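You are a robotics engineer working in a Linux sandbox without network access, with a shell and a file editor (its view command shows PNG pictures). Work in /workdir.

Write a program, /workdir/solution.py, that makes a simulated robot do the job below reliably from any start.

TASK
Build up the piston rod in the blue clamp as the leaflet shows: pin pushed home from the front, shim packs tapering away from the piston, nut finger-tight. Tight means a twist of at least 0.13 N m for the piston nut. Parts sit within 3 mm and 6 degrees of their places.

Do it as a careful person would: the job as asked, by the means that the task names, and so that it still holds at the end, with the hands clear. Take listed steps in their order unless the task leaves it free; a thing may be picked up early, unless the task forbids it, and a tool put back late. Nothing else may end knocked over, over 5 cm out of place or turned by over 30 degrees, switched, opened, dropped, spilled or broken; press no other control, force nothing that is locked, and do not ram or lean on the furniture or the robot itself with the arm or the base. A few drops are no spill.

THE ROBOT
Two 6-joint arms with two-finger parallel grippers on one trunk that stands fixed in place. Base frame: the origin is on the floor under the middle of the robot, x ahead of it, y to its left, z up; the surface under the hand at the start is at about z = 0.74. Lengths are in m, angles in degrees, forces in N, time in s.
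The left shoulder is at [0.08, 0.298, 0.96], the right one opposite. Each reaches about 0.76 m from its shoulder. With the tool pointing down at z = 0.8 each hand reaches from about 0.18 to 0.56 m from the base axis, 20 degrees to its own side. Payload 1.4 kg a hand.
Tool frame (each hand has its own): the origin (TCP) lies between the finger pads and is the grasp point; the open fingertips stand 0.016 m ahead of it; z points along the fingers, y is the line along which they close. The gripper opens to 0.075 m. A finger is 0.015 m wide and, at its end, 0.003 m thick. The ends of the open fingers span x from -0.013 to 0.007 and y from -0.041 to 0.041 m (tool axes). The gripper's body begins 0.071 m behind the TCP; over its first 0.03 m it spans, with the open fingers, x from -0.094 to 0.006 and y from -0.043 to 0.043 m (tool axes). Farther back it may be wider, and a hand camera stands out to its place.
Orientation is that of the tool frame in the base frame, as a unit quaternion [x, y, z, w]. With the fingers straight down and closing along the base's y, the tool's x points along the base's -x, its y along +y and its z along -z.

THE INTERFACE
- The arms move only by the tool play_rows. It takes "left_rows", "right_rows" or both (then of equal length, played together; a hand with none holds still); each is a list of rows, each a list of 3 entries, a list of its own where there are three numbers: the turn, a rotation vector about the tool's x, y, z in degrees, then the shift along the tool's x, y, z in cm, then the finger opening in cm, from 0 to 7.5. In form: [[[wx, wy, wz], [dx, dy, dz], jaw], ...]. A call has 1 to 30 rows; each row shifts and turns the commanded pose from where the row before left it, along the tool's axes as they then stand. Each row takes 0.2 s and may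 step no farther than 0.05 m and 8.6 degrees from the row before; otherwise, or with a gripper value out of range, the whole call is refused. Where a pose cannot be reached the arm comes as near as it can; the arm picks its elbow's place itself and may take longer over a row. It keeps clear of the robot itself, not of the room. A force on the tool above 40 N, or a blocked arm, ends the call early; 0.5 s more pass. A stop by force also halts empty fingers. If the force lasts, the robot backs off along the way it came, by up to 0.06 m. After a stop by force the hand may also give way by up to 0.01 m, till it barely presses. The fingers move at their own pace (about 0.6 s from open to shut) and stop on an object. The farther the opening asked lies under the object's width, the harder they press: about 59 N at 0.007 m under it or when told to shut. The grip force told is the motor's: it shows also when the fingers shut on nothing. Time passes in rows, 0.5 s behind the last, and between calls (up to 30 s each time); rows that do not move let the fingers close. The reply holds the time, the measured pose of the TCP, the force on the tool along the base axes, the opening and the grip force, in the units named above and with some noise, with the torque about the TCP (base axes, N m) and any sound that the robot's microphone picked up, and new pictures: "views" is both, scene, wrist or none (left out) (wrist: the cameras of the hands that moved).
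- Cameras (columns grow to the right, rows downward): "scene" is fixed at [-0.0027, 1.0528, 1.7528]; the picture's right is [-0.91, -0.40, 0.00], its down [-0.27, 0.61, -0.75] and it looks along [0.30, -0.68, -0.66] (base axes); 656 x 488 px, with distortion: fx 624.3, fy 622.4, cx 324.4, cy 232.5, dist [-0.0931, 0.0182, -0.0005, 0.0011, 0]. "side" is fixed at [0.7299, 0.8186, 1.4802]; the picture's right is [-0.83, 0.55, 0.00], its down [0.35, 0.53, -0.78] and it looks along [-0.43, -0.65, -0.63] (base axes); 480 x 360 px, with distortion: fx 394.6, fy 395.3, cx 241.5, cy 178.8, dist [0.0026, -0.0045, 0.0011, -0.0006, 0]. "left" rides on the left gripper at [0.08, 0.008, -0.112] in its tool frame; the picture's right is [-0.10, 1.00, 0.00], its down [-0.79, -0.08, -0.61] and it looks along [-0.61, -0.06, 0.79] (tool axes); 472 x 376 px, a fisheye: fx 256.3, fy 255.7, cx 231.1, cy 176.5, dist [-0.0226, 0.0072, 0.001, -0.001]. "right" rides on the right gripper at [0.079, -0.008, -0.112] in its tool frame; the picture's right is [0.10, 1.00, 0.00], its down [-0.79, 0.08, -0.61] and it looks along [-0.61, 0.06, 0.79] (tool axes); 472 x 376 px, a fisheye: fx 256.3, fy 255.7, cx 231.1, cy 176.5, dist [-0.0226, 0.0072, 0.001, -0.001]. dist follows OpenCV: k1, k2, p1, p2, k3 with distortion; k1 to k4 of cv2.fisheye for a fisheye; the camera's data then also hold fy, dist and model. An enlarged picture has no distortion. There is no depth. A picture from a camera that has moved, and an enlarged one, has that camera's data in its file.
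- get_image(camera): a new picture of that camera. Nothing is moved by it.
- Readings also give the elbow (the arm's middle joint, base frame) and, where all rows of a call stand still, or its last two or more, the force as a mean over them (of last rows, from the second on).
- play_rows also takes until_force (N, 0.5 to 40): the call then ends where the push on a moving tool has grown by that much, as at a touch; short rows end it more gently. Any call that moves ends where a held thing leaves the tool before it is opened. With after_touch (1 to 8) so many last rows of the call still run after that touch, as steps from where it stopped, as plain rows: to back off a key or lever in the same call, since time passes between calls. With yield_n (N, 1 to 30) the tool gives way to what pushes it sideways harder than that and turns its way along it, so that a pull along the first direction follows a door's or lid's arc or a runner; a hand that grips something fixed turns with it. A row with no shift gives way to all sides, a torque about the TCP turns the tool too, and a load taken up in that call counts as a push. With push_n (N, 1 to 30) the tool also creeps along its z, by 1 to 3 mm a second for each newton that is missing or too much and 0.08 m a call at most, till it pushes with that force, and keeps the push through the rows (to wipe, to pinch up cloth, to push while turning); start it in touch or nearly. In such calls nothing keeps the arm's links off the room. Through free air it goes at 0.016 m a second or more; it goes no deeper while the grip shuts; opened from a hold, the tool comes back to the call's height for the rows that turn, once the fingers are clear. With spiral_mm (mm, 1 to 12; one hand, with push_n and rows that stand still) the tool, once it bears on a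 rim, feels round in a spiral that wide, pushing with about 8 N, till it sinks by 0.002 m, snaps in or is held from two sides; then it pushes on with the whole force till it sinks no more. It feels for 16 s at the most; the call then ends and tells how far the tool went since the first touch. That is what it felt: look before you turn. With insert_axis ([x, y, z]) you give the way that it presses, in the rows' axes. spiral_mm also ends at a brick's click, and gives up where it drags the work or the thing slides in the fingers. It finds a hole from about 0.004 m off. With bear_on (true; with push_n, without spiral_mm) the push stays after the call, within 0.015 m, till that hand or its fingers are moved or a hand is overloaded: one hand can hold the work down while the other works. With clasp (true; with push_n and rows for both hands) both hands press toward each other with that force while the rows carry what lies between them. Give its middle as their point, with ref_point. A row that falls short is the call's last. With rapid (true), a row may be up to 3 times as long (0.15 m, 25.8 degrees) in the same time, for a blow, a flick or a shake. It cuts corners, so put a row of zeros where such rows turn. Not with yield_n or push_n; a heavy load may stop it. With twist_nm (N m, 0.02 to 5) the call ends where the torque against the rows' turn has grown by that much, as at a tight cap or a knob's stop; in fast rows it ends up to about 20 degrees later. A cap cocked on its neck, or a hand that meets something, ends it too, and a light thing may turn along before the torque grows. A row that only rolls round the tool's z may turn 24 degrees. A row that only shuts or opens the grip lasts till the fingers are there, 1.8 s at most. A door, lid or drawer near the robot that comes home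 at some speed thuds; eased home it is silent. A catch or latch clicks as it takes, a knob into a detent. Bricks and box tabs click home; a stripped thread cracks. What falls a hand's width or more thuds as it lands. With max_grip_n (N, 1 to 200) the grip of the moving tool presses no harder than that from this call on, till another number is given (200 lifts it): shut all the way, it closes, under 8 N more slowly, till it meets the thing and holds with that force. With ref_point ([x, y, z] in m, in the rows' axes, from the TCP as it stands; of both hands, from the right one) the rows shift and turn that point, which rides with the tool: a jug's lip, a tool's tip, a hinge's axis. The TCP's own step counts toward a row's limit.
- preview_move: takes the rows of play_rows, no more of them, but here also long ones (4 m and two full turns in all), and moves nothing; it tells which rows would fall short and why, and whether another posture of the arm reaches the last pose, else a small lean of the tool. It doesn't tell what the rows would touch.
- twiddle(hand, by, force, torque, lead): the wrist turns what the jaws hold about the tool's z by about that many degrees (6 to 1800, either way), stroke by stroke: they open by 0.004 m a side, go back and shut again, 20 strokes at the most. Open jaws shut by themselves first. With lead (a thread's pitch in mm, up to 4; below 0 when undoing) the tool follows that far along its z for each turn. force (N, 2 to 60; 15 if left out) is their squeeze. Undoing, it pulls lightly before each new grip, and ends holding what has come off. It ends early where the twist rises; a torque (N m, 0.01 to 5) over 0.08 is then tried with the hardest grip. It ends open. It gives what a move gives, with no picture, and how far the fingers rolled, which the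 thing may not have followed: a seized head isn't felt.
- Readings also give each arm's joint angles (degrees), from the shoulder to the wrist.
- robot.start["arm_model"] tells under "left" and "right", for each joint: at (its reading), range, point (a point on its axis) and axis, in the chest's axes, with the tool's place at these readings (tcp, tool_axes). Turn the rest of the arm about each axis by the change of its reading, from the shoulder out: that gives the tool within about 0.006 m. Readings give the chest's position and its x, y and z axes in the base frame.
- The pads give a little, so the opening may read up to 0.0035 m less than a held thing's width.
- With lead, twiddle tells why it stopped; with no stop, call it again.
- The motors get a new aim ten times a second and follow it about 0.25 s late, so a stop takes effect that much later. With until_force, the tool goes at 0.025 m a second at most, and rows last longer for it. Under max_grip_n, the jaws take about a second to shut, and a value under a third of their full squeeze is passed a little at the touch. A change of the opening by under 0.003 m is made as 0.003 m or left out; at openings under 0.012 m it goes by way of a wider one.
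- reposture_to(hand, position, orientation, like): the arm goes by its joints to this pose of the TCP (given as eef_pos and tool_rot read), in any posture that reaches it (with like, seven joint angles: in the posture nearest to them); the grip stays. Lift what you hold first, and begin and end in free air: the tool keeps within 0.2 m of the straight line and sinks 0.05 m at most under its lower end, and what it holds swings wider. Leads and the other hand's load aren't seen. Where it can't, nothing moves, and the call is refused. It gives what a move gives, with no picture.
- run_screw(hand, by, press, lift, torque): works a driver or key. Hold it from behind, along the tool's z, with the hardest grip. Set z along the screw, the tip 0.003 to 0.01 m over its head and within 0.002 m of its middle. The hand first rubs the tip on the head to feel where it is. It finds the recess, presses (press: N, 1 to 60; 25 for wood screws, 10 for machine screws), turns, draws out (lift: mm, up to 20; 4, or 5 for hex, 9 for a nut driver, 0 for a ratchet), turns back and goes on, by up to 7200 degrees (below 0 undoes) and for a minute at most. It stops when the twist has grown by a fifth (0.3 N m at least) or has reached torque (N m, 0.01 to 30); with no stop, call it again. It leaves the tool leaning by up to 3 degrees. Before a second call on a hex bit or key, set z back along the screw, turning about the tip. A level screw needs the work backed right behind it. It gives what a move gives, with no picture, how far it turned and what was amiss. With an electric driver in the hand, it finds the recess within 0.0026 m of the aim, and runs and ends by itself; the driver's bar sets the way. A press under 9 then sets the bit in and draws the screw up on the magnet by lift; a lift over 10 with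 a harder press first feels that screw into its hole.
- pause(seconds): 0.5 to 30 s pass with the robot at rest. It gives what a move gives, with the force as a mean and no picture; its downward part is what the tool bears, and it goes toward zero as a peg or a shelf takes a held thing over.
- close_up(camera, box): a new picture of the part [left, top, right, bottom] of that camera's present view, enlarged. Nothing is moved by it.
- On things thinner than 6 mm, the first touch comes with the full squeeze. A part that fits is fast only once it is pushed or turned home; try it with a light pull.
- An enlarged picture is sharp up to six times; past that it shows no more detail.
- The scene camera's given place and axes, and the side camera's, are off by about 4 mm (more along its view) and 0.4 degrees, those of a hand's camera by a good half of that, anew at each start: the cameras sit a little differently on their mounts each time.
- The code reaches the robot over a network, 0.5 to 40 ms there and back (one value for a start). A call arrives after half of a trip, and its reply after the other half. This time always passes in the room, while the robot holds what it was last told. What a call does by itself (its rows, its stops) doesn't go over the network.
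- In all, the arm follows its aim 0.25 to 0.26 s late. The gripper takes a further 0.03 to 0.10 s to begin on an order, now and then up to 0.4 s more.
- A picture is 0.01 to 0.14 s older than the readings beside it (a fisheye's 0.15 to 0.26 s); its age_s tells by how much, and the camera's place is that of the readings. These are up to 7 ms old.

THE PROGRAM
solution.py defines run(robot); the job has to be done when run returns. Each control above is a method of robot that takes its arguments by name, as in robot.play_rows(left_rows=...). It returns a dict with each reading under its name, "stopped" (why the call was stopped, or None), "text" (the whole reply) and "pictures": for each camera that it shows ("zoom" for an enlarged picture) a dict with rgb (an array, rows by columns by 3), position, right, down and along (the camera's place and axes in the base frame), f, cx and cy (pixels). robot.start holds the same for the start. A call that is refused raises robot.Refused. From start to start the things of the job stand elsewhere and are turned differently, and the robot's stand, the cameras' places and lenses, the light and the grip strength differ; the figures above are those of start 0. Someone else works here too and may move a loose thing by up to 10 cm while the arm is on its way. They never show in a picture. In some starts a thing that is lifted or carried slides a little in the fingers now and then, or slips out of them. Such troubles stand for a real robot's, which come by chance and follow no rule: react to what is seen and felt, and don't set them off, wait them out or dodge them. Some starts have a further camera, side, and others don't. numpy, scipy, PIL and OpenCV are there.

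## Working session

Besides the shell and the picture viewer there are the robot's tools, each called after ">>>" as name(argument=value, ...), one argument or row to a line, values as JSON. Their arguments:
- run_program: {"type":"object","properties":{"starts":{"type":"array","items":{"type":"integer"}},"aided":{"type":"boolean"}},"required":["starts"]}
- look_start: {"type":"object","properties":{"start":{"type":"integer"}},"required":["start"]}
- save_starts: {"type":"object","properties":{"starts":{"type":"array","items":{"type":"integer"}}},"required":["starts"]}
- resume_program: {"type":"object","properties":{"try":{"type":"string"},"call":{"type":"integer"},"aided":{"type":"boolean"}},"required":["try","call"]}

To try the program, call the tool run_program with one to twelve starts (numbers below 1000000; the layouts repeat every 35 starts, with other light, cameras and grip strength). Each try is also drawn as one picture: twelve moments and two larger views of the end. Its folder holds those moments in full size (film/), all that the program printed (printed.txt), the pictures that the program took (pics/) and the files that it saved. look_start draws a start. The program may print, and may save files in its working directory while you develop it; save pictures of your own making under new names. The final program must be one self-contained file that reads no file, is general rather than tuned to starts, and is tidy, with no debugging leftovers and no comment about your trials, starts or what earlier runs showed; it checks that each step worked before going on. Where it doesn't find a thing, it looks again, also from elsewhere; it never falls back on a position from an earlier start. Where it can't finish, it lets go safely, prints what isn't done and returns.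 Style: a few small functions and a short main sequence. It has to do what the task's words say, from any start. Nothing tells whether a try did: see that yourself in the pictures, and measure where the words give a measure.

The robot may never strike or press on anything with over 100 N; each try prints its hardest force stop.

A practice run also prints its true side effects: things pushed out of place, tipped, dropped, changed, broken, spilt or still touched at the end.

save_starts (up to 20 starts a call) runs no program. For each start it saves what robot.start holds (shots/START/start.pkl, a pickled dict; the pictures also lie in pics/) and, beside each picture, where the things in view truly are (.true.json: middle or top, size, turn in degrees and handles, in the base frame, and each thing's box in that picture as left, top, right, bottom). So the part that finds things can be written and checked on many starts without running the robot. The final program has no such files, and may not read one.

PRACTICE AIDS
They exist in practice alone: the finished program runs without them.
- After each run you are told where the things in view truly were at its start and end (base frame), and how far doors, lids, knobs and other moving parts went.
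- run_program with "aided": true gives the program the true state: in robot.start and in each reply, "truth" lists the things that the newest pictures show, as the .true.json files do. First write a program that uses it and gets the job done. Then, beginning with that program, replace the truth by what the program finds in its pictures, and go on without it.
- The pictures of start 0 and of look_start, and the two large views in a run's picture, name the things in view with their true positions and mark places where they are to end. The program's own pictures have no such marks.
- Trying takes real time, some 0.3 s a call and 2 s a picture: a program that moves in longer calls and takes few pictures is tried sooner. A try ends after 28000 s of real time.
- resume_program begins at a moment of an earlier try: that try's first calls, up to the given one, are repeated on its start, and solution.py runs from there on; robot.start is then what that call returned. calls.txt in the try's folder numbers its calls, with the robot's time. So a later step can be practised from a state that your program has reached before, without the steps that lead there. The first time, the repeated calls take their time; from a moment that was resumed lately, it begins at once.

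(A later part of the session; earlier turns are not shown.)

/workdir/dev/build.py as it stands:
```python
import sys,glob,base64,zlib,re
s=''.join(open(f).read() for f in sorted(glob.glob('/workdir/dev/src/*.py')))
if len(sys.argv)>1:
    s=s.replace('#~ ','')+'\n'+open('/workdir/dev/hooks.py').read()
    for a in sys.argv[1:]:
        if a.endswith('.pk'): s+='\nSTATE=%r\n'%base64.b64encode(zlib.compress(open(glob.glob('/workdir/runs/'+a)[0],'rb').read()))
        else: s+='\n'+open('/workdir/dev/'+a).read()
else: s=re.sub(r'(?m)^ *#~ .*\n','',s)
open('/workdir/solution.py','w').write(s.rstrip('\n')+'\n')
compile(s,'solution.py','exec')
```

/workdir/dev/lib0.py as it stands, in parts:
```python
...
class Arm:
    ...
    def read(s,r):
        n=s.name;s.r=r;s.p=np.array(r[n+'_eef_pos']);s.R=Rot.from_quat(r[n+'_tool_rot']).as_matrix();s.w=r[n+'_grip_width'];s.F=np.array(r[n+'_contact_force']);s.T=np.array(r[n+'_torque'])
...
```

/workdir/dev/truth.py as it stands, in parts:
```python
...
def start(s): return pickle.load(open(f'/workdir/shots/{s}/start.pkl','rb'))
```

```bash
cd /workdir; python3 dev/build.py; wc -l solution.py; md5sum solution.py; grep -n -i -E '#~|log\(|DEBUG|TAG\[|open\(|pickle|truth|trial|print\(' solution.py; echo ---comments; grep -n -E '(^|\s)# ' solution.py | grep -v -- '-----' ; echo; sed -n 1,26p solution.py; sed -n '/^# -* main/,$p' solution.py; python3 - <<'E'
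import re
s=open('/workdir/solution.py').read()
print('triple blank',len(re.findall(r'\n\n\n\n',s)),'trailing ws',len(re.findall(r'[ \t]+\n',s)))
for m in re.finditer(r'\n(# -{5,} \w+)',s):print(repr(s[m.start()-2:m.start()+1]),m[1].split()[-1],end='; ')
E
ls runs/048_start73/pics | tail -4; ls runs/048_start73/film; tail -5 runs/048_start73/calls.txt | cut -c1-200
```

```text
1914 solution.py
c3b18353088a5e2ab2343b1ce98a135e  solution.py
360:    r, g, b = np.moveaxis(np.log((rgb + 10.0) / (np.array(colour) + 10.0)), -1, 0)
361:    tint = 0.1 + 0.12 * np.ptp(np.log(colour))
1122:    redness = (np.log(colours[..., 0] / colours[..., 1]).clip(-0.2, 0.05) * seen).sum(0) / seen.sum(0).clip(1)
1914:            print("Not done:", trouble, "| still loose:", ", ".join(part.name for part in bench.loose) or "nothing")
---comments
91:BENT, STRETCHED = 47, 31  # the elbow's least angle as a rule, and for what lies far off
176:# Outlines are arrays of rows [point, tangent].
1190:DOUBTFUL, SURE = 0.55, 0.72  # scores of a part that is recognised
1394:SKID = 0.003  # how far leaning fingertips slide on as they are pressed on the table
1808:TIGHT, FIRM = 0.27, 0.38  # N m as read, which includes the joints' friction

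"""Builds up the valved piston rod in the blue clamp.

The arms are first calibrated on views of the clamp, and the table is surveyed from above. Each part is then
taken, lined up by the hand camera, slid into place and looked at; what goes astray is sought and fitted anew.
Last, the nut is turned down till it is tight.
"""
import functools
import itertools

import cv2
import numpy as np
from scipy.optimize import least_squares, linear_sum_assignment
from scipy.spatial.transform import Rotation

TABLE = 0.74
EX, EY, UP = np.eye(3)
norm = np.linalg.norm


class Trouble(Exception):
    """A step could not be done."""


def best_first(rows):
    """Rows that begin with a score, in falling order."""
    return sorted(rows, key=lambda row: -row[0])
# -------------------------------------------------------------------- main

def build(bench):
    bench.arms[1].park([UNKNOWN])
    bench.clamp = measure_arms(bench.arms, bench.clamp)
    bench.survey()
    for part in list(bench.loose):
        install(bench, part)
    screw_nut_down(bench)
    if not pin_goes_home(bench):
        raise Trouble("the pin is not home")


def run(robot):
    bench = Bench(robot)
    for step in (build, let_go, Bench.park):
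        try:
            step(bench)
        except Exception as trouble:
            print("Not done:", trouble, "| still loose:", ", ".join(part.name for part in bench.loose) or "nothing")
triple blank 0 trailing ws 0
'\n\n\n' geometry; '\n\n\n' kinematics; '\n\n\n' vision; '\n\n\n' shapes; '\n\n\n' arms; '\n\n\n' calibration; '\n\n\n' parts; '\n\n\n' finding; '\n\n\n' bench; '\n\n\n' taking; 'd)\n' fitting; '\n\n\n' nut; '\n\n\n' main; 986_zoom.json
986_zoom.png
994_zoom.json
994_zoom.png
00_0s.png
01_36s.png
02_85s.png
03_148s.png
04_204s.png
05_281s.png
06_429s.png
07_601s.png
08_740s.png
09_868s.png
10_1068s.png
11_1224s.png
1162 1218.9 s pause
1163 1218.9 s close_up
1164 1220.0 s pause
1165 1220.0 s close_up
1166 1224.0 s play_rows
```

```bash
cd /workdir; printf '\n\n' >> dev/src/h_take.py; python3 dev/build.py; grep -n -B4 -- '- fitting' solution.py; md5sum solution.py; cp solution.py dev/final_049.py; cp -r dev/src dev/src_049
```

```text
1668-        if arm.part:
1669-            set_down(bench, arm, arm.part.pose, (0.003, 0.005) * arm.part.on_stand)
1670-
1671-
1672:# ----------------------------------------------------------------- fitting
19a56d1a242f45c29a631af613349ec0  solution.py
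```

>>> run_program(
  starts=[91,92,93,94,95,96,97,98,100,101,102,103],
)

```text
start 91: the program ran to its end; ended at 1342 s after 1255 calls; force stops 0; side effects: none; picture: runs/049_start91/film.png
truly, at the start (base frame, m): eyed piston rod middle [0.647, 0.311, 0.852], turned -97.0 degrees; clamp pin middle [0.636, 0.212, 0.772], turned -97.0 degrees; bump washer middle [0.537, -0.196, 0.763], turned -70.0 degrees; bump rubber middle [0.375, 0.408, 0.755], turned 168.0 degrees; end cover middle [0.645, 0.078, 0.746], turned -124.0 degrees; seal head middle [0.516, 0.431, 0.751], turned -35.0 degrees; rod seal middle [0.346, 0.041, 0.744], turned 107.0 degrees; seal keeper middle [0.426, -0.312, 0.763], turned -70.0 degrees; top-out spring middle [0.493, 0.243, 0.755], turned 46.0 degrees; spring collar middle [0.545, 0.287, 0.744], turned -95.0 degrees; stop plate middle [0.518, -0.356, 0.764], turned -70.0 degrees; small shim pack middle [0.561, -0.264, 0.763], turned -70.0 degrees; large shim pack middle [0.45, -0.38, 0.763], turned -70.0 degrees; banded piston middle [0.374, 0.13, 0.747], turned 129.0 degrees; large shim pack middle [0.494, -0.288, 0.763], turned -70.0 degrees; medium shim pack middle [0.401, -0.245, 0.763], turned -70.0 degrees
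truly, at the end (base frame, m): eyed piston rod middle [0.53, -0.02, 0.876], turned -92.0 degrees; clamp pin middle [0.519, -0.02, 0.788], turned -91.0 degrees; bump washer middle [0.53, -0.02, 0.811], turned -36.0 degrees; bump rubber middle [0.53, -0.02, 0.828], turned 111.0 degrees; end cover middle [0.53, -0.02, 0.849], turned -115.0 degrees; seal head middle [0.53, -0.02, 0.866], turned -88.0 degrees; rod seal middle [0.53, -0.02, 0.877], turned 112.0 degrees; seal keeper middle [0.53, -0.02, 0.883], turned -50.0 degrees; top-out spring middle [0.53, -0.02, 0.899], turned 17.0 degrees; spring collar middle [0.53, -0.02, 0.919], turned -130.0 degrees; stop plate middle [0.53, -0.02, 0.936], turned -35.0 degrees; small shim pack middle [0.53, -0.02, 0.939], turned -37.0 degrees; large shim pack middle [0.53, -0.02, 0.941], turned -30.0 degrees; banded piston middle [0.53, -0.02, 0.949], turned 122.0 degrees; large shim pack middle [0.53, -0.02, 0.957], turned -34.0 degrees; medium shim pack middle [0.53, -0.02, 0.959], turned -49.0 degrees

start 92: the program ran to its end; ended at 1278 s after 1148 calls; force stops 0; side effects: none; picture: runs/049_start92/film.png
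truly, at the start (base frame, m): eyed piston rod middle [0.401, 0.19, 0.852], turned -96.0 degrees; clamp pin middle [0.392, 0.091, 0.772], turned -96.0 degrees; bump washer middle [0.448, -0.314, 0.763], turned -113.0 degrees; bump rubber middle [0.331, -0.094, 0.755], turned 95.0 degrees; end cover middle [0.272, -0.169, 0.746], turned 91.0 degrees; seal head middle [0.264, -0.08, 0.751], turned -147.0 degrees; rod seal middle [0.263, 0.366, 0.744], turned -69.0 degrees; seal keeper middle [0.288, -0.324, 0.763], turned -113.0 degrees; top-out spring middle [0.358, -0.147, 0.755], turned -123.0 degrees; spring collar middle [0.276, 0.245, 0.744], turned -138.0 degrees; stop plate middle [0.326, -0.419, 0.764], turned -113.0 degrees; small shim pack middle [0.42, -0.38, 0.763], turned -113.0 degrees; large shim pack middle [0.26, -0.39, 0.763], turned -113.0 degrees; banded piston middle [0.293, 0.137, 0.747], turned 175.0 degrees; large shim pack middle [0.354, -0.352, 0.763], turned -113.0 degrees; medium shim pack middle [0.316, -0.258, 0.763], turned -113.0 degrees
truly, at the end (base frame, m): eyed piston rod middle [0.43, -0.07, 0.876], turned -92.0 degrees; clamp pin middle [0.418, -0.07, 0.788], turned -89.0 degrees; bump washer middle [0.43, -0.07, 0.811], turned -81.0 degrees; bump rubber middle [0.43, -0.07, 0.828], turned 96.0 degrees; end cover middle [0.43, -0.07, 0.849], turned 111.0 degrees; seal head middle [0.43, -0.07, 0.866], turned -121.0 degrees; rod seal middle [0.43, -0.07, 0.877], turned 166.0 degrees; seal keeper middle [0.43, -0.07, 0.883], turned -81.0 degrees; top-out spring middle [0.429, -0.07, 0.899], turned -116.0 degrees; spring collar middle [0.43, -0.07, 0.919], turned 172.0 degrees; stop plate middle [0.43, -0.07, 0.936], turned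 -29.0 degrees; small shim pack middle [0.43, -0.07, 0.939], turned -80.0 degrees; large shim pack middle [0.43, -0.07, 0.941], turned -9.0 degrees; banded piston middle [0.43, -0.07, 0.949], turned 142.0 degrees; large shim pack middle [0.43, -0.07, 0.957], turned -83.0 degrees; medium shim pack middle [0.43, -0.07, 0.959], turned -93.0 degrees

start 93: the program ran to its end; ended at 1179 s after 1097 calls; force stops 0; side effects: none; picture: runs/049_start93/film.png
truly, at the start (base frame, m): eyed piston rod middle [0.49, 0.364, 0.852], turned -118.0 degrees; clamp pin middle [0.444, 0.275, 0.772], turned -118.0 degrees; bump washer middle [0.453, -0.197, 0.763], turned -99.0 degrees; bump rubber middle [0.299, 0.121, 0.755], turned 163.0 degrees; end cover middle [0.487, 0.543, 0.746], turned 164.0 degrees; seal head middle [0.244, 0.529, 0.751], turned 64.0 degrees; rod seal middle [0.349, 0.466, 0.744], turned 163.0 degrees; seal keeper middle [0.3, -0.246, 0.763], turned -99.0 degrees; top-out spring middle [0.479, 0.173, 0.755], turned -57.0 degrees; spring collar middle [0.279, 0.308, 0.744], turned -125.0 degrees; stop plate middle [0.36, -0.329, 0.764], turned -99.0 degrees; small shim pack middle [0.442, -0.268, 0.763], turned -99.0 degrees; large shim pack middle [0.289, -0.317, 0.763], turned -99.0 degrees; banded piston middle [0.274, 0.2, 0.747], turned -86.0 degrees; large shim pack middle [0.371, -0.257, 0.763], turned -99.0 degrees; medium shim pack middle [0.311, -0.175, 0.763], turned -99.0 degrees
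truly, at the end (base frame, m): eyed piston rod middle [0.43, 0.03, 0.876], turned -92.0 degrees; clamp pin middle [0.419, 0.03, 0.788], turned -90.0 degrees; bump washer middle [0.43, 0.03, 0.811], turned -86.0 degrees; bump rubber middle [0.43, 0.03, 0.828], turned 151.0 degrees; end cover middle [0.43, 0.03, 0.849], turned 97.0 degrees; seal head middle [0.43, 0.03, 0.866], turned -53.0 degrees; rod seal middle [0.43, 0.03, 0.877], turned 97.0 degrees; seal keeper middle [0.43, 0.03, 0.883], turned -71.0 degrees; top-out spring middle [0.43, 0.03, 0.899], turned -70.0 degrees; spring collar middle [0.43, 0.03, 0.919], turned -159.0 degrees; stop plate middle [0.43, 0.03, 0.936], turned -83.0 degrees; small shim pack middle [0.43, 0.03, 0.939], turned -83.0 degrees; large shim pack middle [0.43, 0.03, 0.941], turned -67.0 degrees; banded piston middle [0.43, 0.03, 0.949], turned -114.0 degrees; large shim pack middle [0.43, 0.03, 0.957], turned -79.0 degrees; medium shim pack middle [0.43, 0.03, 0.959], turned -77.0 degrees

start 94: the program ran to its end; ended at 1149 s after 1108 calls; force stops 0; side effects: none; picture: runs/049_start94/film.png
truly, at the start (base frame, m): eyed piston rod middle [0.56, 0.272, 0.852], turned -74.0 degrees; clamp pin middle [0.589, 0.177, 0.772], turned -74.0 degrees; bump washer middle [0.566, -0.221, 0.763], turned -80.0 degrees; bump rubber middle [0.42, 0.423, 0.755], turned -159.0 degrees; end cover middle [0.375, 0.009, 0.746], turned -164.0 degrees; seal head middle [0.589, 0.021, 0.751], turned -59.0 degrees; rod seal middle [0.289, -0.144, 0.744], turned 125.0 degrees; seal keeper middle [0.437, -0.317, 0.763], turned -80.0 degrees; top-out spring middle [0.376, -0.139, 0.755], turned -132.0 degrees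; spring collar middle [0.345, 0.294, 0.744], turned -165.0 degrees; stop plate middle [0.52, -0.375, 0.764], turned -80.0 degrees; small shim pack middle [0.578, -0.292, 0.763], turned -80.0 degrees; large shim pack middle [0.449, -0.388, 0.763], turned -80.0 degrees; banded piston middle [0.454, 0.232, 0.747], turned -113.0 degrees; large shim pack middle [0.508, -0.304, 0.763], turned -80.0 degrees; medium shim pack middle [0.424, -0.246, 0.763], turned -80.0 degrees
truly, at the end (base frame, m): eyed piston rod middle [0.48, -0.02, 0.876], turned -92.0 degrees; clamp pin middle [0.468, -0.02, 0.788], turned -89.0 degrees; bump washer middle [0.48, -0.02, 0.811], turned -27.0 degrees; bump rubber middle [0.48, -0.02, 0.828], turned 140.0 degrees; end cover middle [0.48, -0.02, 0.849], turned -161.0 degrees; seal head middle [0.48, -0.02, 0.866], turned -51.0 degrees; rod seal middle [0.48, -0.02, 0.877], turned 149.0 degrees; seal keeper middle [0.48, -0.02, 0.883], turned -45.0 degrees; top-out spring middle [0.48, -0.02, 0.899], turned -118.0 degrees; spring collar middle [0.48, -0.02, 0.919], turned -178.0 degrees; stop plate middle [0.48, -0.02, 0.936], turned -30.0 degrees; small shim pack middle [0.48, -0.02, 0.939], turned -30.0 degrees; large shim pack middle [0.48, -0.02, 0.941], turned -39.0 degrees; banded piston middle [0.48, -0.02, 0.949], turned -146.0 degrees; large shim pack middle [0.48, -0.02, 0.957], turned -41.0 degrees; medium shim pack middle [0.48, -0.02, 0.959], turned -66.0 degrees

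start 95: the program ran to its end; ended at 1137 s after 1102 calls; force stops 0; side effects: none; picture: runs/049_start95/film.png
truly, at the start (base frame, m): eyed piston rod middle [0.551, 0.404, 0.852], turned -76.0 degrees; clamp pin middle [0.576, 0.307, 0.772], turned -76.0 degrees; bump washer middle [0.504, -0.105, 0.763], turned -114.0 degrees; bump rubber middle [0.523, 0.601, 0.755], turned 153.0 degrees; end cover middle [0.626, 0.018, 0.746], turned 166.0 degrees; seal head middle [0.373, 0.196, 0.751], turned -117.0 degrees; rod seal middle [0.353, 0.44, 0.744], turned 163.0 degrees; seal keeper middle [0.343, -0.113, 0.763], turned -114.0 degrees; top-out spring middle [0.369, 0.045, 0.755], turned -6.0 degrees; spring collar middle [0.457, 0.523, 0.744], turned 23.0 degrees; stop plate middle [0.38, -0.208, 0.764], turned -114.0 degrees; small shim pack middle [0.475, -0.171, 0.763], turned -114.0 degrees; large shim pack middle [0.314, -0.178, 0.763], turned -114.0 degrees; banded piston middle [0.437, 0.316, 0.747], turned -170.0 degrees; large shim pack middle [0.409, -0.142, 0.763], turned -114.0 degrees; medium shim pack middle [0.372, -0.047, 0.763], turned -114.0 degrees
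truly, at the end (base frame, m): eyed piston rod middle [0.48, 0.13, 0.876], turned -92.0 degrees; clamp pin middle [0.469, 0.13, 0.788], turned -89.0 degrees; bump washer middle [0.48, 0.13, 0.811], turned -85.0 degrees; bump rubber middle [0.48, 0.13, 0.828], turned 79.0 degrees; end cover middle [0.48, 0.13, 0.849], turned 139.0 degrees; seal head middle [0.48, 0.13, 0.866], turned -122.0 degrees; rod seal middle [0.48, 0.13, 0.877], turned 114.0 degrees; seal keeper middle [0.48, 0.13, 0.883], turned -81.0 degrees; top-out spring middle [0.481, 0.13, 0.899], turned 8.0 degrees; spring collar middle [0.48, 0.13, 0.919], turned -31.0 degrees; stop plate middle [0.48, 0.13, 0.936], turned -80.0 degrees; small shim pack middle [0.48, 0.13, 0.939], turned -80.0 degrees; large shim pack middle [0.48, 0.13, 0.941], turned -75.0 degrees; banded piston middle [0.48, 0.13, 0.949], turned 152.0 degrees; large shim pack middle [0.48, 0.13, 0.957], turned -88.0 degrees; medium shim pack middle [0.48, 0.13, 0.959], turned -93.0 degrees

start 96: the program ran to its end; ended at 1200 s after 1176 calls; force stops 0; side effects: none; picture: runs/049_start96/film.png
truly, at the start (base frame, m): eyed piston rod middle [0.572, 0.405, 0.852], turned -100.0 degrees; clamp pin middle [0.556, 0.306, 0.772], turned -100.0 degrees; bump washer middle [0.535, -0.112, 0.763], turned -98.0 degrees; bump rubber middle [0.33, 0.438, 0.755], turned -144.0 degrees; end cover middle [0.328, 0.077, 0.746], turned 42.0 degrees; seal head middle [0.377, 0.191, 0.751], turned 151.0 degrees; rod seal middle [0.587, 0.033, 0.744], turned -89.0 degrees; seal keeper middle [0.382, -0.162, 0.763], turned -98.0 degrees; top-out spring middle [0.628, 0.015, 0.755], turned -180.0 degrees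; spring collar middle [0.476, 0.516, 0.744], turned 32.0 degrees; stop plate middle [0.443, -0.244, 0.764], turned -98.0 degrees; small shim pack middle [0.525, -0.183, 0.763], turned -98.0 degrees; large shim pack middle [0.372, -0.233, 0.763], turned -98.0 degrees; banded piston middle [0.403, 0.292, 0.747], turned -25.0 degrees; large shim pack middle [0.453, -0.173, 0.763], turned -98.0 degrees; medium shim pack middle [0.393, -0.091, 0.763], turned -98.0 degrees
truly, at the end (base frame, m): eyed piston rod middle [0.48, 0.08, 0.876], turned -92.0 degrees; clamp pin middle [0.469, 0.08, 0.788], turned -89.0 degrees; bump washer middle [0.48, 0.08, 0.811], turned -86.0 degrees; bump rubber middle [0.48, 0.08, 0.828], turned 134.0 degrees; end cover middle [0.48, 0.08, 0.849], turned 54.0 degrees; seal head middle [0.48, 0.08, 0.866], turned 141.0 degrees; rod seal middle [0.48, 0.08, 0.877], turned -80.0 degrees; seal keeper middle [0.48, 0.08, 0.883], turned -62.0 degrees; top-out spring middle [0.48, 0.08, 0.899], turned -169.0 degrees; spring collar middle [0.48, 0.08, 0.919], turned -26.0 degrees; stop plate middle [0.48, 0.08, 0.936], turned -76.0 degrees; small shim pack middle [0.48, 0.08, 0.939], turned -82.0 degrees; large shim pack middle [0.48, 0.08, 0.941], turned -67.0 degrees; banded piston middle [0.48, 0.08, 0.949], turned -54.0 degrees; large shim pack middle [0.48, 0.08, 0.957], turned -77.0 degrees; medium shim pack middle [0.48, 0.08, 0.959], turned -78.0 degrees

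start 97: the program ran to its end; ended at 1322 s after 1244 calls; force stops 0; side effects: none; picture: runs/049_start97/film.png
truly, at the start (base frame, m): eyed piston rod middle [0.585, 0.377, 0.852], turned -106.0 degrees; clamp pin middle [0.559, 0.281, 0.772], turned -106.0 degrees; bump washer middle [0.6, -0.179, 0.763], turned -113.0 degrees; bump rubber middle [0.3, 0.416, 0.755], turned 109.0 degrees; end cover middle [0.3, -0.113, 0.746], turned -33.0 degrees; seal head middle [0.437, 0.19, 0.751], turned -4.0 degrees; rod seal middle [0.349, 0.103, 0.744], turned -18.0 degrees; seal keeper middle [0.44, -0.19, 0.763], turned -113.0 degrees; top-out spring middle [0.326, 0.487, 0.755], turned 60.0 degrees; spring collar middle [0.307, 0.162, 0.744], turned 58.0 degrees; stop plate middle [0.478, -0.284, 0.764], turned -113.0 degrees; small shim pack middle [0.572, -0.245, 0.763], turned -113.0 degrees; large shim pack middle [0.412, -0.256, 0.763], turned -113.0 degrees; banded piston middle [0.331, 0.243, 0.747], turned -120.0 degrees; large shim pack middle [0.506, -0.218, 0.763], turned -113.0 degrees; medium shim pack middle [0.467, -0.124, 0.763], turned -113.0 degrees
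truly, at the end (base frame, m): eyed piston rod middle [0.48, 0.03, 0.876], turned -92.0 degrees; clamp pin middle [0.469, 0.03, 0.788], turned -89.0 degrees; bump washer middle [0.48, 0.03, 0.811], turned -90.0 degrees; bump rubber middle [0.48, 0.03, 0.828], turned 18.0 degrees; end cover middle [0.48, 0.03, 0.849], turned -8.0 degrees; seal head middle [0.48, 0.03, 0.866], turned -21.0 degrees; rod seal middle [0.48, 0.03, 0.877], turned -37.0 degrees; seal keeper middle [0.48, 0.03, 0.883], turned -95.0 degrees; top-out spring middle [0.48, 0.031, 0.899], turned -88.0 degrees; spring collar middle [0.48, 0.03, 0.919], turned 20.0 degrees; stop plate middle [0.48, 0.03, 0.936], turned -88.0 degrees; small shim pack middle [0.48, 0.03, 0.939], turned -81.0 degrees; large shim pack middle [0.48, 0.03, 0.941], turned -82.0 degrees; banded piston middle [0.48, 0.03, 0.949], turned -149.0 degrees; large shim pack middle [0.48, 0.03, 0.957], turned -77.0 degrees; medium shim pack middle [0.48, 0.03, 0.959], turned -102.0 degrees

start 98: the program ran to its end; ended at 1099 s after 1041 calls; force stops 0; side effects: none; picture: runs/049_start98/film.png
truly, at the start (base frame, m): eyed piston rod middle [0.545, 0.37, 0.852], turned -106.0 degrees; clamp pin middle [0.519, 0.273, 0.772], turned -106.0 degrees; bump washer middle [0.523, -0.131, 0.763], turned -85.0 degrees; bump rubber middle [0.596, 0.143, 0.755], turned 120.0 degrees; end cover middle [0.295, 0.047, 0.746], turned 1.0 degrees; seal head middle [0.28, 0.284, 0.751], turned 40.0 degrees; rod seal middle [0.419, 0.401, 0.744], turned 144.0 degrees; seal keeper middle [0.386, -0.215, 0.763], turned -85.0 degrees; top-out spring middle [0.286, 0.109, 0.755], turned 135.0 degrees; spring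 collar middle [0.489, 0.141, 0.744], turned -157.0 degrees; stop plate middle [0.464, -0.281, 0.764], turned -85.0 degrees; small shim pack middle [0.529, -0.203, 0.763], turned -85.0 degrees; large shim pack middle [0.392, -0.287, 0.763], turned -85.0 degrees; banded piston middle [0.356, 0.233, 0.747], turned -110.0 degrees; large shim pack middle [0.458, -0.209, 0.763], turned -85.0 degrees; medium shim pack middle [0.38, -0.144, 0.763], turned -85.0 degrees
truly, at the end (base frame, m): eyed piston rod middle [0.48, 0.03, 0.876], turned -92.0 degrees; clamp pin middle [0.468, 0.03, 0.788], turned -91.0 degrees; bump washer middle [0.48, 0.03, 0.811], turned -86.0 degrees; bump rubber middle [0.48, 0.03, 0.828], turned 106.0 degrees; end cover middle [0.48, 0.03, 0.849], turned -29.0 degrees; seal head middle [0.48, 0.03, 0.866], turned 6.0 degrees; rod seal middle [0.48, 0.03, 0.877], turned 103.0 degrees; seal keeper middle [0.48, 0.03, 0.883], turned -64.0 degrees; top-out spring middle [0.48, 0.029, 0.899], turned 101.0 degrees; spring collar middle [0.48, 0.03, 0.919], turned -130.0 degrees; stop plate middle [0.48, 0.03, 0.936], turned -92.0 degrees; small shim pack middle [0.48, 0.03, 0.939], turned -78.0 degrees; large shim pack middle [0.48, 0.03, 0.941], turned -48.0 degrees; banded piston middle [0.48, 0.03, 0.949], turned -133.0 degrees; large shim pack middle [0.48, 0.03, 0.957], turned -68.0 degrees; medium shim pack middle [0.48, 0.03, 0.959], turned -67.0 degrees

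start 100: the program ran to its end; ended at 1212 s after 1184 calls; force stops 0; side effects: none; picture: runs/049_start100/film.png
truly, at the start (base frame, m): eyed piston rod middle [0.59, 0.45, 0.852], turned -90.0 degrees; clamp pin middle [0.591, 0.35, 0.772], turned -90.0 degrees; bump washer middle [0.566, -0.07, 0.763], turned -75.0 degrees; bump rubber middle [0.341, 0.206, 0.755], turned 55.0 degrees; end cover middle [0.317, 0.359, 0.746], turned 74.0 degrees; seal head middle [0.502, 0.509, 0.751], turned -178.0 degrees; rod seal middle [0.424, 0.286, 0.744], turned -125.0 degrees; seal keeper middle [0.446, -0.178, 0.763], turned -75.0 degrees; top-out spring middle [0.603, 0.233, 0.755], turned -40.0 degrees; spring collar middle [0.63, 0.542, 0.744], turned -144.0 degrees; stop plate middle [0.535, -0.228, 0.764], turned -75.0 degrees; small shim pack middle [0.585, -0.14, 0.763], turned -75.0 degrees; large shim pack middle [0.465, -0.247, 0.763], turned -75.0 degrees; banded piston middle [0.429, 0.347, 0.747], turned -117.0 degrees; large shim pack middle [0.516, -0.159, 0.763], turned -75.0 degrees; medium shim pack middle [0.427, -0.108, 0.763], turned -75.0 degrees
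truly, at the end (base frame, m): eyed piston rod middle [0.53, 0.13, 0.876], turned -92.0 degrees; clamp pin middle [0.519, 0.13, 0.788], turned -90.0 degrees; bump washer middle [0.53, 0.13, 0.811], turned -59.0 degrees; bump rubber middle [0.53, 0.13, 0.828], turned 81.0 degrees; end cover middle [0.53, 0.13, 0.849], turned 10.0 degrees; seal head middle [0.53, 0.13, 0.866], turned 134.0 degrees; rod seal middle [0.53, 0.13, 0.877], turned 175.0 degrees; seal keeper middle [0.53, 0.13, 0.883], turned -55.0 degrees; top-out spring middle [0.529, 0.13, 0.899], turned -34.0 degrees; spring collar middle [0.53, 0.13, 0.919], turned -161.0 degrees; stop plate middle [0.53, 0.13, 0.936], turned -23.0 degrees; small shim pack middle [0.53, 0.13, 0.939], turned -56.0 degrees; large shim pack middle [0.53, 0.13, 0.941], turned -43.0 degrees; banded piston middle [0.53, 0.13, 0.949], turned -147.0 degrees; large shim pack middle [0.53, 0.13, 0.957], turned -53.0 degrees; medium shim pack middle [0.53, 0.13, 0.959], turned -50.0 degrees

start 101: the program ran to its end; ended at 1858 s after 1586 calls; force stops 0; side effects: none; picture: runs/049_start101/film.png
truly, at the start (base frame, m): eyed piston rod middle [0.497, 0.303, 0.852], turned -73.0 degrees; clamp pin middle [0.526, 0.207, 0.772], turned -73.0 degrees; bump washer middle [0.501, -0.26, 0.763], turned -100.0 degrees; bump rubber middle [0.277, 0.27, 0.755], turned -166.0 degrees; end cover middle [0.526, -0.145, 0.746], turned 179.0 degrees; seal head middle [0.385, 0.448, 0.751], turned -65.0 degrees; rod seal middle [0.271, 0.039, 0.744], turned -80.0 degrees; seal keeper middle [0.346, -0.306, 0.763], turned -100.0 degrees; top-out spring middle [0.301, -0.107, 0.755], turned 60.0 degrees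; spring collar middle [0.291, 0.125, 0.744], turned -68.0 degrees; stop plate middle [0.405, -0.389, 0.764], turned -100.0 degrees; small shim pack middle [0.488, -0.331, 0.763], turned -100.0 degrees; large shim pack middle [0.334, -0.377, 0.763], turned -100.0 degrees; banded piston middle [0.268, 0.184, 0.747], turned -83.0 degrees; large shim pack middle [0.417, -0.318, 0.763], turned -100.0 degrees; medium shim pack middle [0.359, -0.235, 0.763], turned -100.0 degrees
truly, at the end (base frame, m): eyed piston rod middle [0.43, -0.02, 0.876], turned -92.0 degrees; clamp pin middle [0.418, -0.02, 0.788], turned -90.0 degrees; bump washer middle [0.43, -0.02, 0.811], turned -80.0 degrees; bump rubber middle [0.43, -0.02, 0.828], turned 162.0 degrees; end cover middle [0.43, -0.02, 0.849], turned -165.0 degrees; seal head middle [0.43, -0.02, 0.866], turned -132.0 degrees; rod seal middle [0.43, -0.02, 0.877], turned -98.0 degrees; seal keeper middle [0.43, -0.02, 0.883], turned -80.0 degrees; top-out spring middle [0.43, -0.02, 0.899], turned 77.0 degrees; spring collar middle [0.43, -0.02, 0.919], turned -94.0 degrees; stop plate middle [0.43, -0.02, 0.936], turned -20.0 degrees; small shim pack middle [0.43, -0.02, 0.939], turned -81.0 degrees; large shim pack middle [0.43, -0.02, 0.941], turned -30.0 degrees; banded piston middle [0.43, -0.02, 0.949], turned -126.0 degrees; large shim pack middle [0.43, -0.02, 0.957], turned -83.0 degrees; medium shim pack middle [0.43, -0.02, 0.959], turned -84.0 degrees

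start 102: the program ran to its end; ended at 1218 s after 1171 calls; force stops 0; side effects: none; picture: runs/049_start102/film.png
truly, at the start (base frame, m): eyed piston rod middle [0.438, 0.318, 0.852], turned -69.0 degrees; clamp pin middle [0.475, 0.225, 0.772], turned -69.0 degrees; bump washer middle [0.434, -0.154, 0.763], turned -82.0 degrees; bump rubber middle [0.61, 0.279, 0.755], turned -16.0 degrees; end cover middle [0.248, 0.231, 0.746], turned -21.0 degrees; seal head middle [0.403, 0.463, 0.751], turned -111.0 degrees; rod seal middle [0.522, -0.034, 0.744], turned -55.0 degrees; seal keeper middle [0.302, -0.245, 0.763], turned -82.0 degrees; top-out spring middle [0.336, 0.025, 0.755], turned -6.0 degrees; spring collar middle [0.304, 0.39, 0.744], turned -9.0 degrees; stop plate middle [0.384, -0.306, 0.764], turned -82.0 degrees; small shim pack middle [0.445, -0.225, 0.763], turned -82.0 degrees; large shim pack middle [0.312, -0.316, 0.763], turned -82.0 degrees; banded piston middle [0.32, 0.214, 0.747], turned -86.0 degrees; large shim pack middle [0.373, -0.235, 0.763], turned -82.0 degrees; medium shim pack middle [0.292, -0.174, 0.763], turned -82.0 degrees
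truly, at the end (base frame, m): eyed piston rod middle [0.43, 0.03, 0.876], turned -92.0 degrees; clamp pin middle [0.419, 0.03, 0.788], turned -90.0 degrees; bump washer middle [0.43, 0.03, 0.811], turned -79.0 degrees; bump rubber middle [0.43, 0.03, 0.828], turned -8.0 degrees; end cover middle [0.43, 0.03, 0.849], turned -62.0 degrees; seal head middle [0.43, 0.03, 0.866], turned -175.0 degrees; rod seal middle [0.43, 0.03, 0.877], turned -44.0 degrees; seal keeper middle [0.43, 0.03, 0.883], turned -63.0 degrees; top-out spring middle [0.43, 0.03, 0.899], turned -16.0 degrees; spring collar middle [0.43, 0.03, 0.919], turned -106.0 degrees; stop plate middle [0.43, 0.03, 0.936], turned -20.0 degrees; small shim pack middle [0.43, 0.03, 0.939], turned -72.0 degrees; large shim pack middle [0.43, 0.03, 0.941], turned -61.0 degrees; banded piston middle [0.43, 0.03, 0.949], turned -101.0 degrees; large shim pack middle [0.43, 0.03, 0.957], turned -63.0 degrees; medium shim pack middle [0.43, 0.03, 0.959], turned -58.0 degrees

start 103: the program ran to its end; ended at 1241 s after 1199 calls; force stops 0; side effects: none; picture: runs/049_start103/film.png
truly, at the start (base frame, m): eyed piston rod middle [0.523, 0.347, 0.852], turned -89.0 degrees; clamp pin middle [0.526, 0.247, 0.772], turned -89.0 degrees; bump washer middle [0.589, -0.177, 0.763], turned -89.0 degrees; bump rubber middle [0.594, -0.011, 0.755], turned 156.0 degrees; end cover middle [0.334, -0.049, 0.746], turned 157.0 degrees; seal head middle [0.32, 0.36, 0.751], turned -14.0 degrees; rod seal middle [0.379, 0.305, 0.744], turned 4.0 degrees; seal keeper middle [0.446, -0.251, 0.763], turned -89.0 degrees; top-out spring middle [0.625, -0.106, 0.755], turned 90.0 degrees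; spring collar middle [0.488, 0.097, 0.744], turned 123.0 degrees; stop plate middle [0.519, -0.322, 0.764], turned -89.0 degrees; small shim pack middle [0.59, -0.249, 0.763], turned -89.0 degrees; large shim pack middle [0.447, -0.323, 0.763], turned -89.0 degrees; banded piston middle [0.334, 0.108, 0.747], turned 176.0 degrees; large shim pack middle [0.518, -0.25, 0.763], turned -89.0 degrees; medium shim pack middle [0.445, -0.179, 0.763], turned -89.0 degrees
truly, at the end (base frame, m): eyed piston rod middle [0.48, -0.02, 0.876], turned -92.0 degrees; clamp pin middle [0.468, -0.02, 0.788], turned -89.0 degrees; bump washer middle [0.48, -0.02, 0.811], turned -80.0 degrees; bump rubber middle [0.48, -0.02, 0.828], turned 173.0 degrees; end cover middle [0.48, -0.02, 0.849], turned 171.0 degrees; seal head middle [0.48, -0.02, 0.866], turned -95.0 degrees; rod seal middle [0.48, -0.02, 0.877], turned -23.0 degrees; seal keeper middle [0.48, -0.02, 0.883], turned -65.0 degrees; top-out spring middle [0.48, -0.02, 0.899], turned 84.0 degrees; spring collar middle [0.48, -0.02, 0.919], turned 119.0 degrees; stop plate middle [0.48, -0.02, 0.936], turned -95.0 degrees; small shim pack middle [0.48, -0.02, 0.939], turned -88.0 degrees; large shim pack middle [0.48, -0.02, 0.941], turned -40.0 degrees; banded piston middle [0.48, -0.02, 0.949], turned 150.0 degrees; large shim pack middle [0.48, -0.02, 0.957], turned -86.0 degrees; medium shim pack middle [0.48, -0.02, 0.959], turned -80.0 degrees
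```

```bash
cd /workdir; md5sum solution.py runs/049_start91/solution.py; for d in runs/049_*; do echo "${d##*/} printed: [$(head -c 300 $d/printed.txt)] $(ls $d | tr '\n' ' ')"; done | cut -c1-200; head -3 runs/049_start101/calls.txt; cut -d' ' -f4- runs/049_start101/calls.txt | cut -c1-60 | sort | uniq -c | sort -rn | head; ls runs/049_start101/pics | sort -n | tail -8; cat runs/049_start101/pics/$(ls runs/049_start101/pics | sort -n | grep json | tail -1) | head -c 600
```

```text
19a56d1a242f45c29a631af613349ec0  solution.py
19a56d1a242f45c29a631af613349ec0  runs/049_start91/solution.py
049_start100 printed: [] calls.txt film film.png pics printed.txt solution.py 
049_start101 printed: [] calls.txt film film.png pics printed.txt solution.py 
049_start102 printed: [] calls.txt film film.png pics printed.txt solution.py 
049_start103 printed: [] calls.txt film film.png pics printed.txt solution.py 
049_start91 printed: [] calls.txt film film.png pics printed.txt solution.py 
049_start92 printed: [] calls.txt film film.png pics printed.txt solution.py 
049_start93 printed: [] calls.txt film film.png pics printed.txt solution.py 
049_start94 printed: [] calls.txt film film.png pics printed.txt solution.py 
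049_start95 printed: [] calls.txt film film.png pics printed.txt solution.py 
049_start96 printed: [] calls.txt film film.png pics printed.txt solution.py 
049_start97 printed: [] calls.txt film film.png pics printed.txt solution.py 
049_start98 printed: [] calls.txt film film.png pics printed.txt solution.py 
1 1.8 s play_rows
2 3.0 s play_rows
3 4.0 s pause
    968 play_rows
    309 pause
    309 close_up
1579_zoom.json
1579_zoom.png
1631_zoom.json
1631_zoom.png
1648_zoom.json
1648_zoom.png
1650_zoom.json
1650_zoom.png
{"position": [0.2378, -0.1583, 0.8697], "right": [-0.6913, 0.7188, -0.0737], "down": [0.0442, 0.1439, 0.9886], "along": [0.7212, 0.6802, -0.1312], "f": 1090.0, "cx": 200.4, "cy": 542.0, "age_s": 0.183}
```

```bash
cd /workdir && md5sum solution.py dev/final_049.py && wc -l solution.py && ls runs | grep '^049' && cat dev/mont.py && ls runs/049_start91 && ls runs/049_start91/pics | tail -20 && ls runs/049_start91/film
```

```text
19a56d1a242f45c29a631af613349ec0  solution.py
19a56d1a242f45c29a631af613349ec0  dev/final_049.py
1916 solution.py
049_start100
049_start101
049_start102
049_start103
049_start91
049_start92
049_start93
049_start94
049_start95
049_start96
049_start97
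049_start98
import sys
from PIL import Image, ImageDraw
def mont(files,out,cols=2,scale=1.0,label=True):
    ims=[Image.open(f).convert('RGB') if isinstance(f,str) else Image.fromarray(f) for f in files]
    if scale!=1: ims=[i.resize((int(i.width*scale),int(i.height*scale)),Image.LANCZOS) for i in ims]
    w=max(i.width for i in ims);h=max(i.height for i in ims)
    rows=(len(ims)+cols-1)//cols
    M=Image.new('RGB',(w*cols,h*rows))
    for k,i in enumerate(ims):
        M.paste(i,((k%cols)*w,(k//cols)*h))
        if label and isinstance(files[k],str): ImageDraw.Draw(M).text(((k%cols)*w+2,(k//cols)*h+2),'/'.join(files[k].split('/')[-3:])[-34:],fill=(255,0,255))
    M.save(out)
if __name__=='__main__':
    mont(sys.argv[4:],sys.argv[1],int(sys.argv[2]),float(sys.argv[3]))
calls.txt
film
film.png
pics
printed.txt
solution.py
934_zoom.json
934_zoom.png
937_zoom.json
937_zoom.png
939_zoom.json
939_zoom.png
955_zoom.json
955_zoom.png
961_zoom.json
961_zoom.png
965_zoom.json
965_zoom.png
977_zoom.json
977_zoom.png
979_zoom.json
979_zoom.png
983_zoom.json
983_zoom.png
985_zoom.json
985_zoom.png
00_0s.png
01_37s.png
02_84s.png
03_150s.png
04_230s.png
05_321s.png
06_495s.png
07_677s.png
08_836s.png
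09_977s.png
10_1207s.png
11_1342s.png
```

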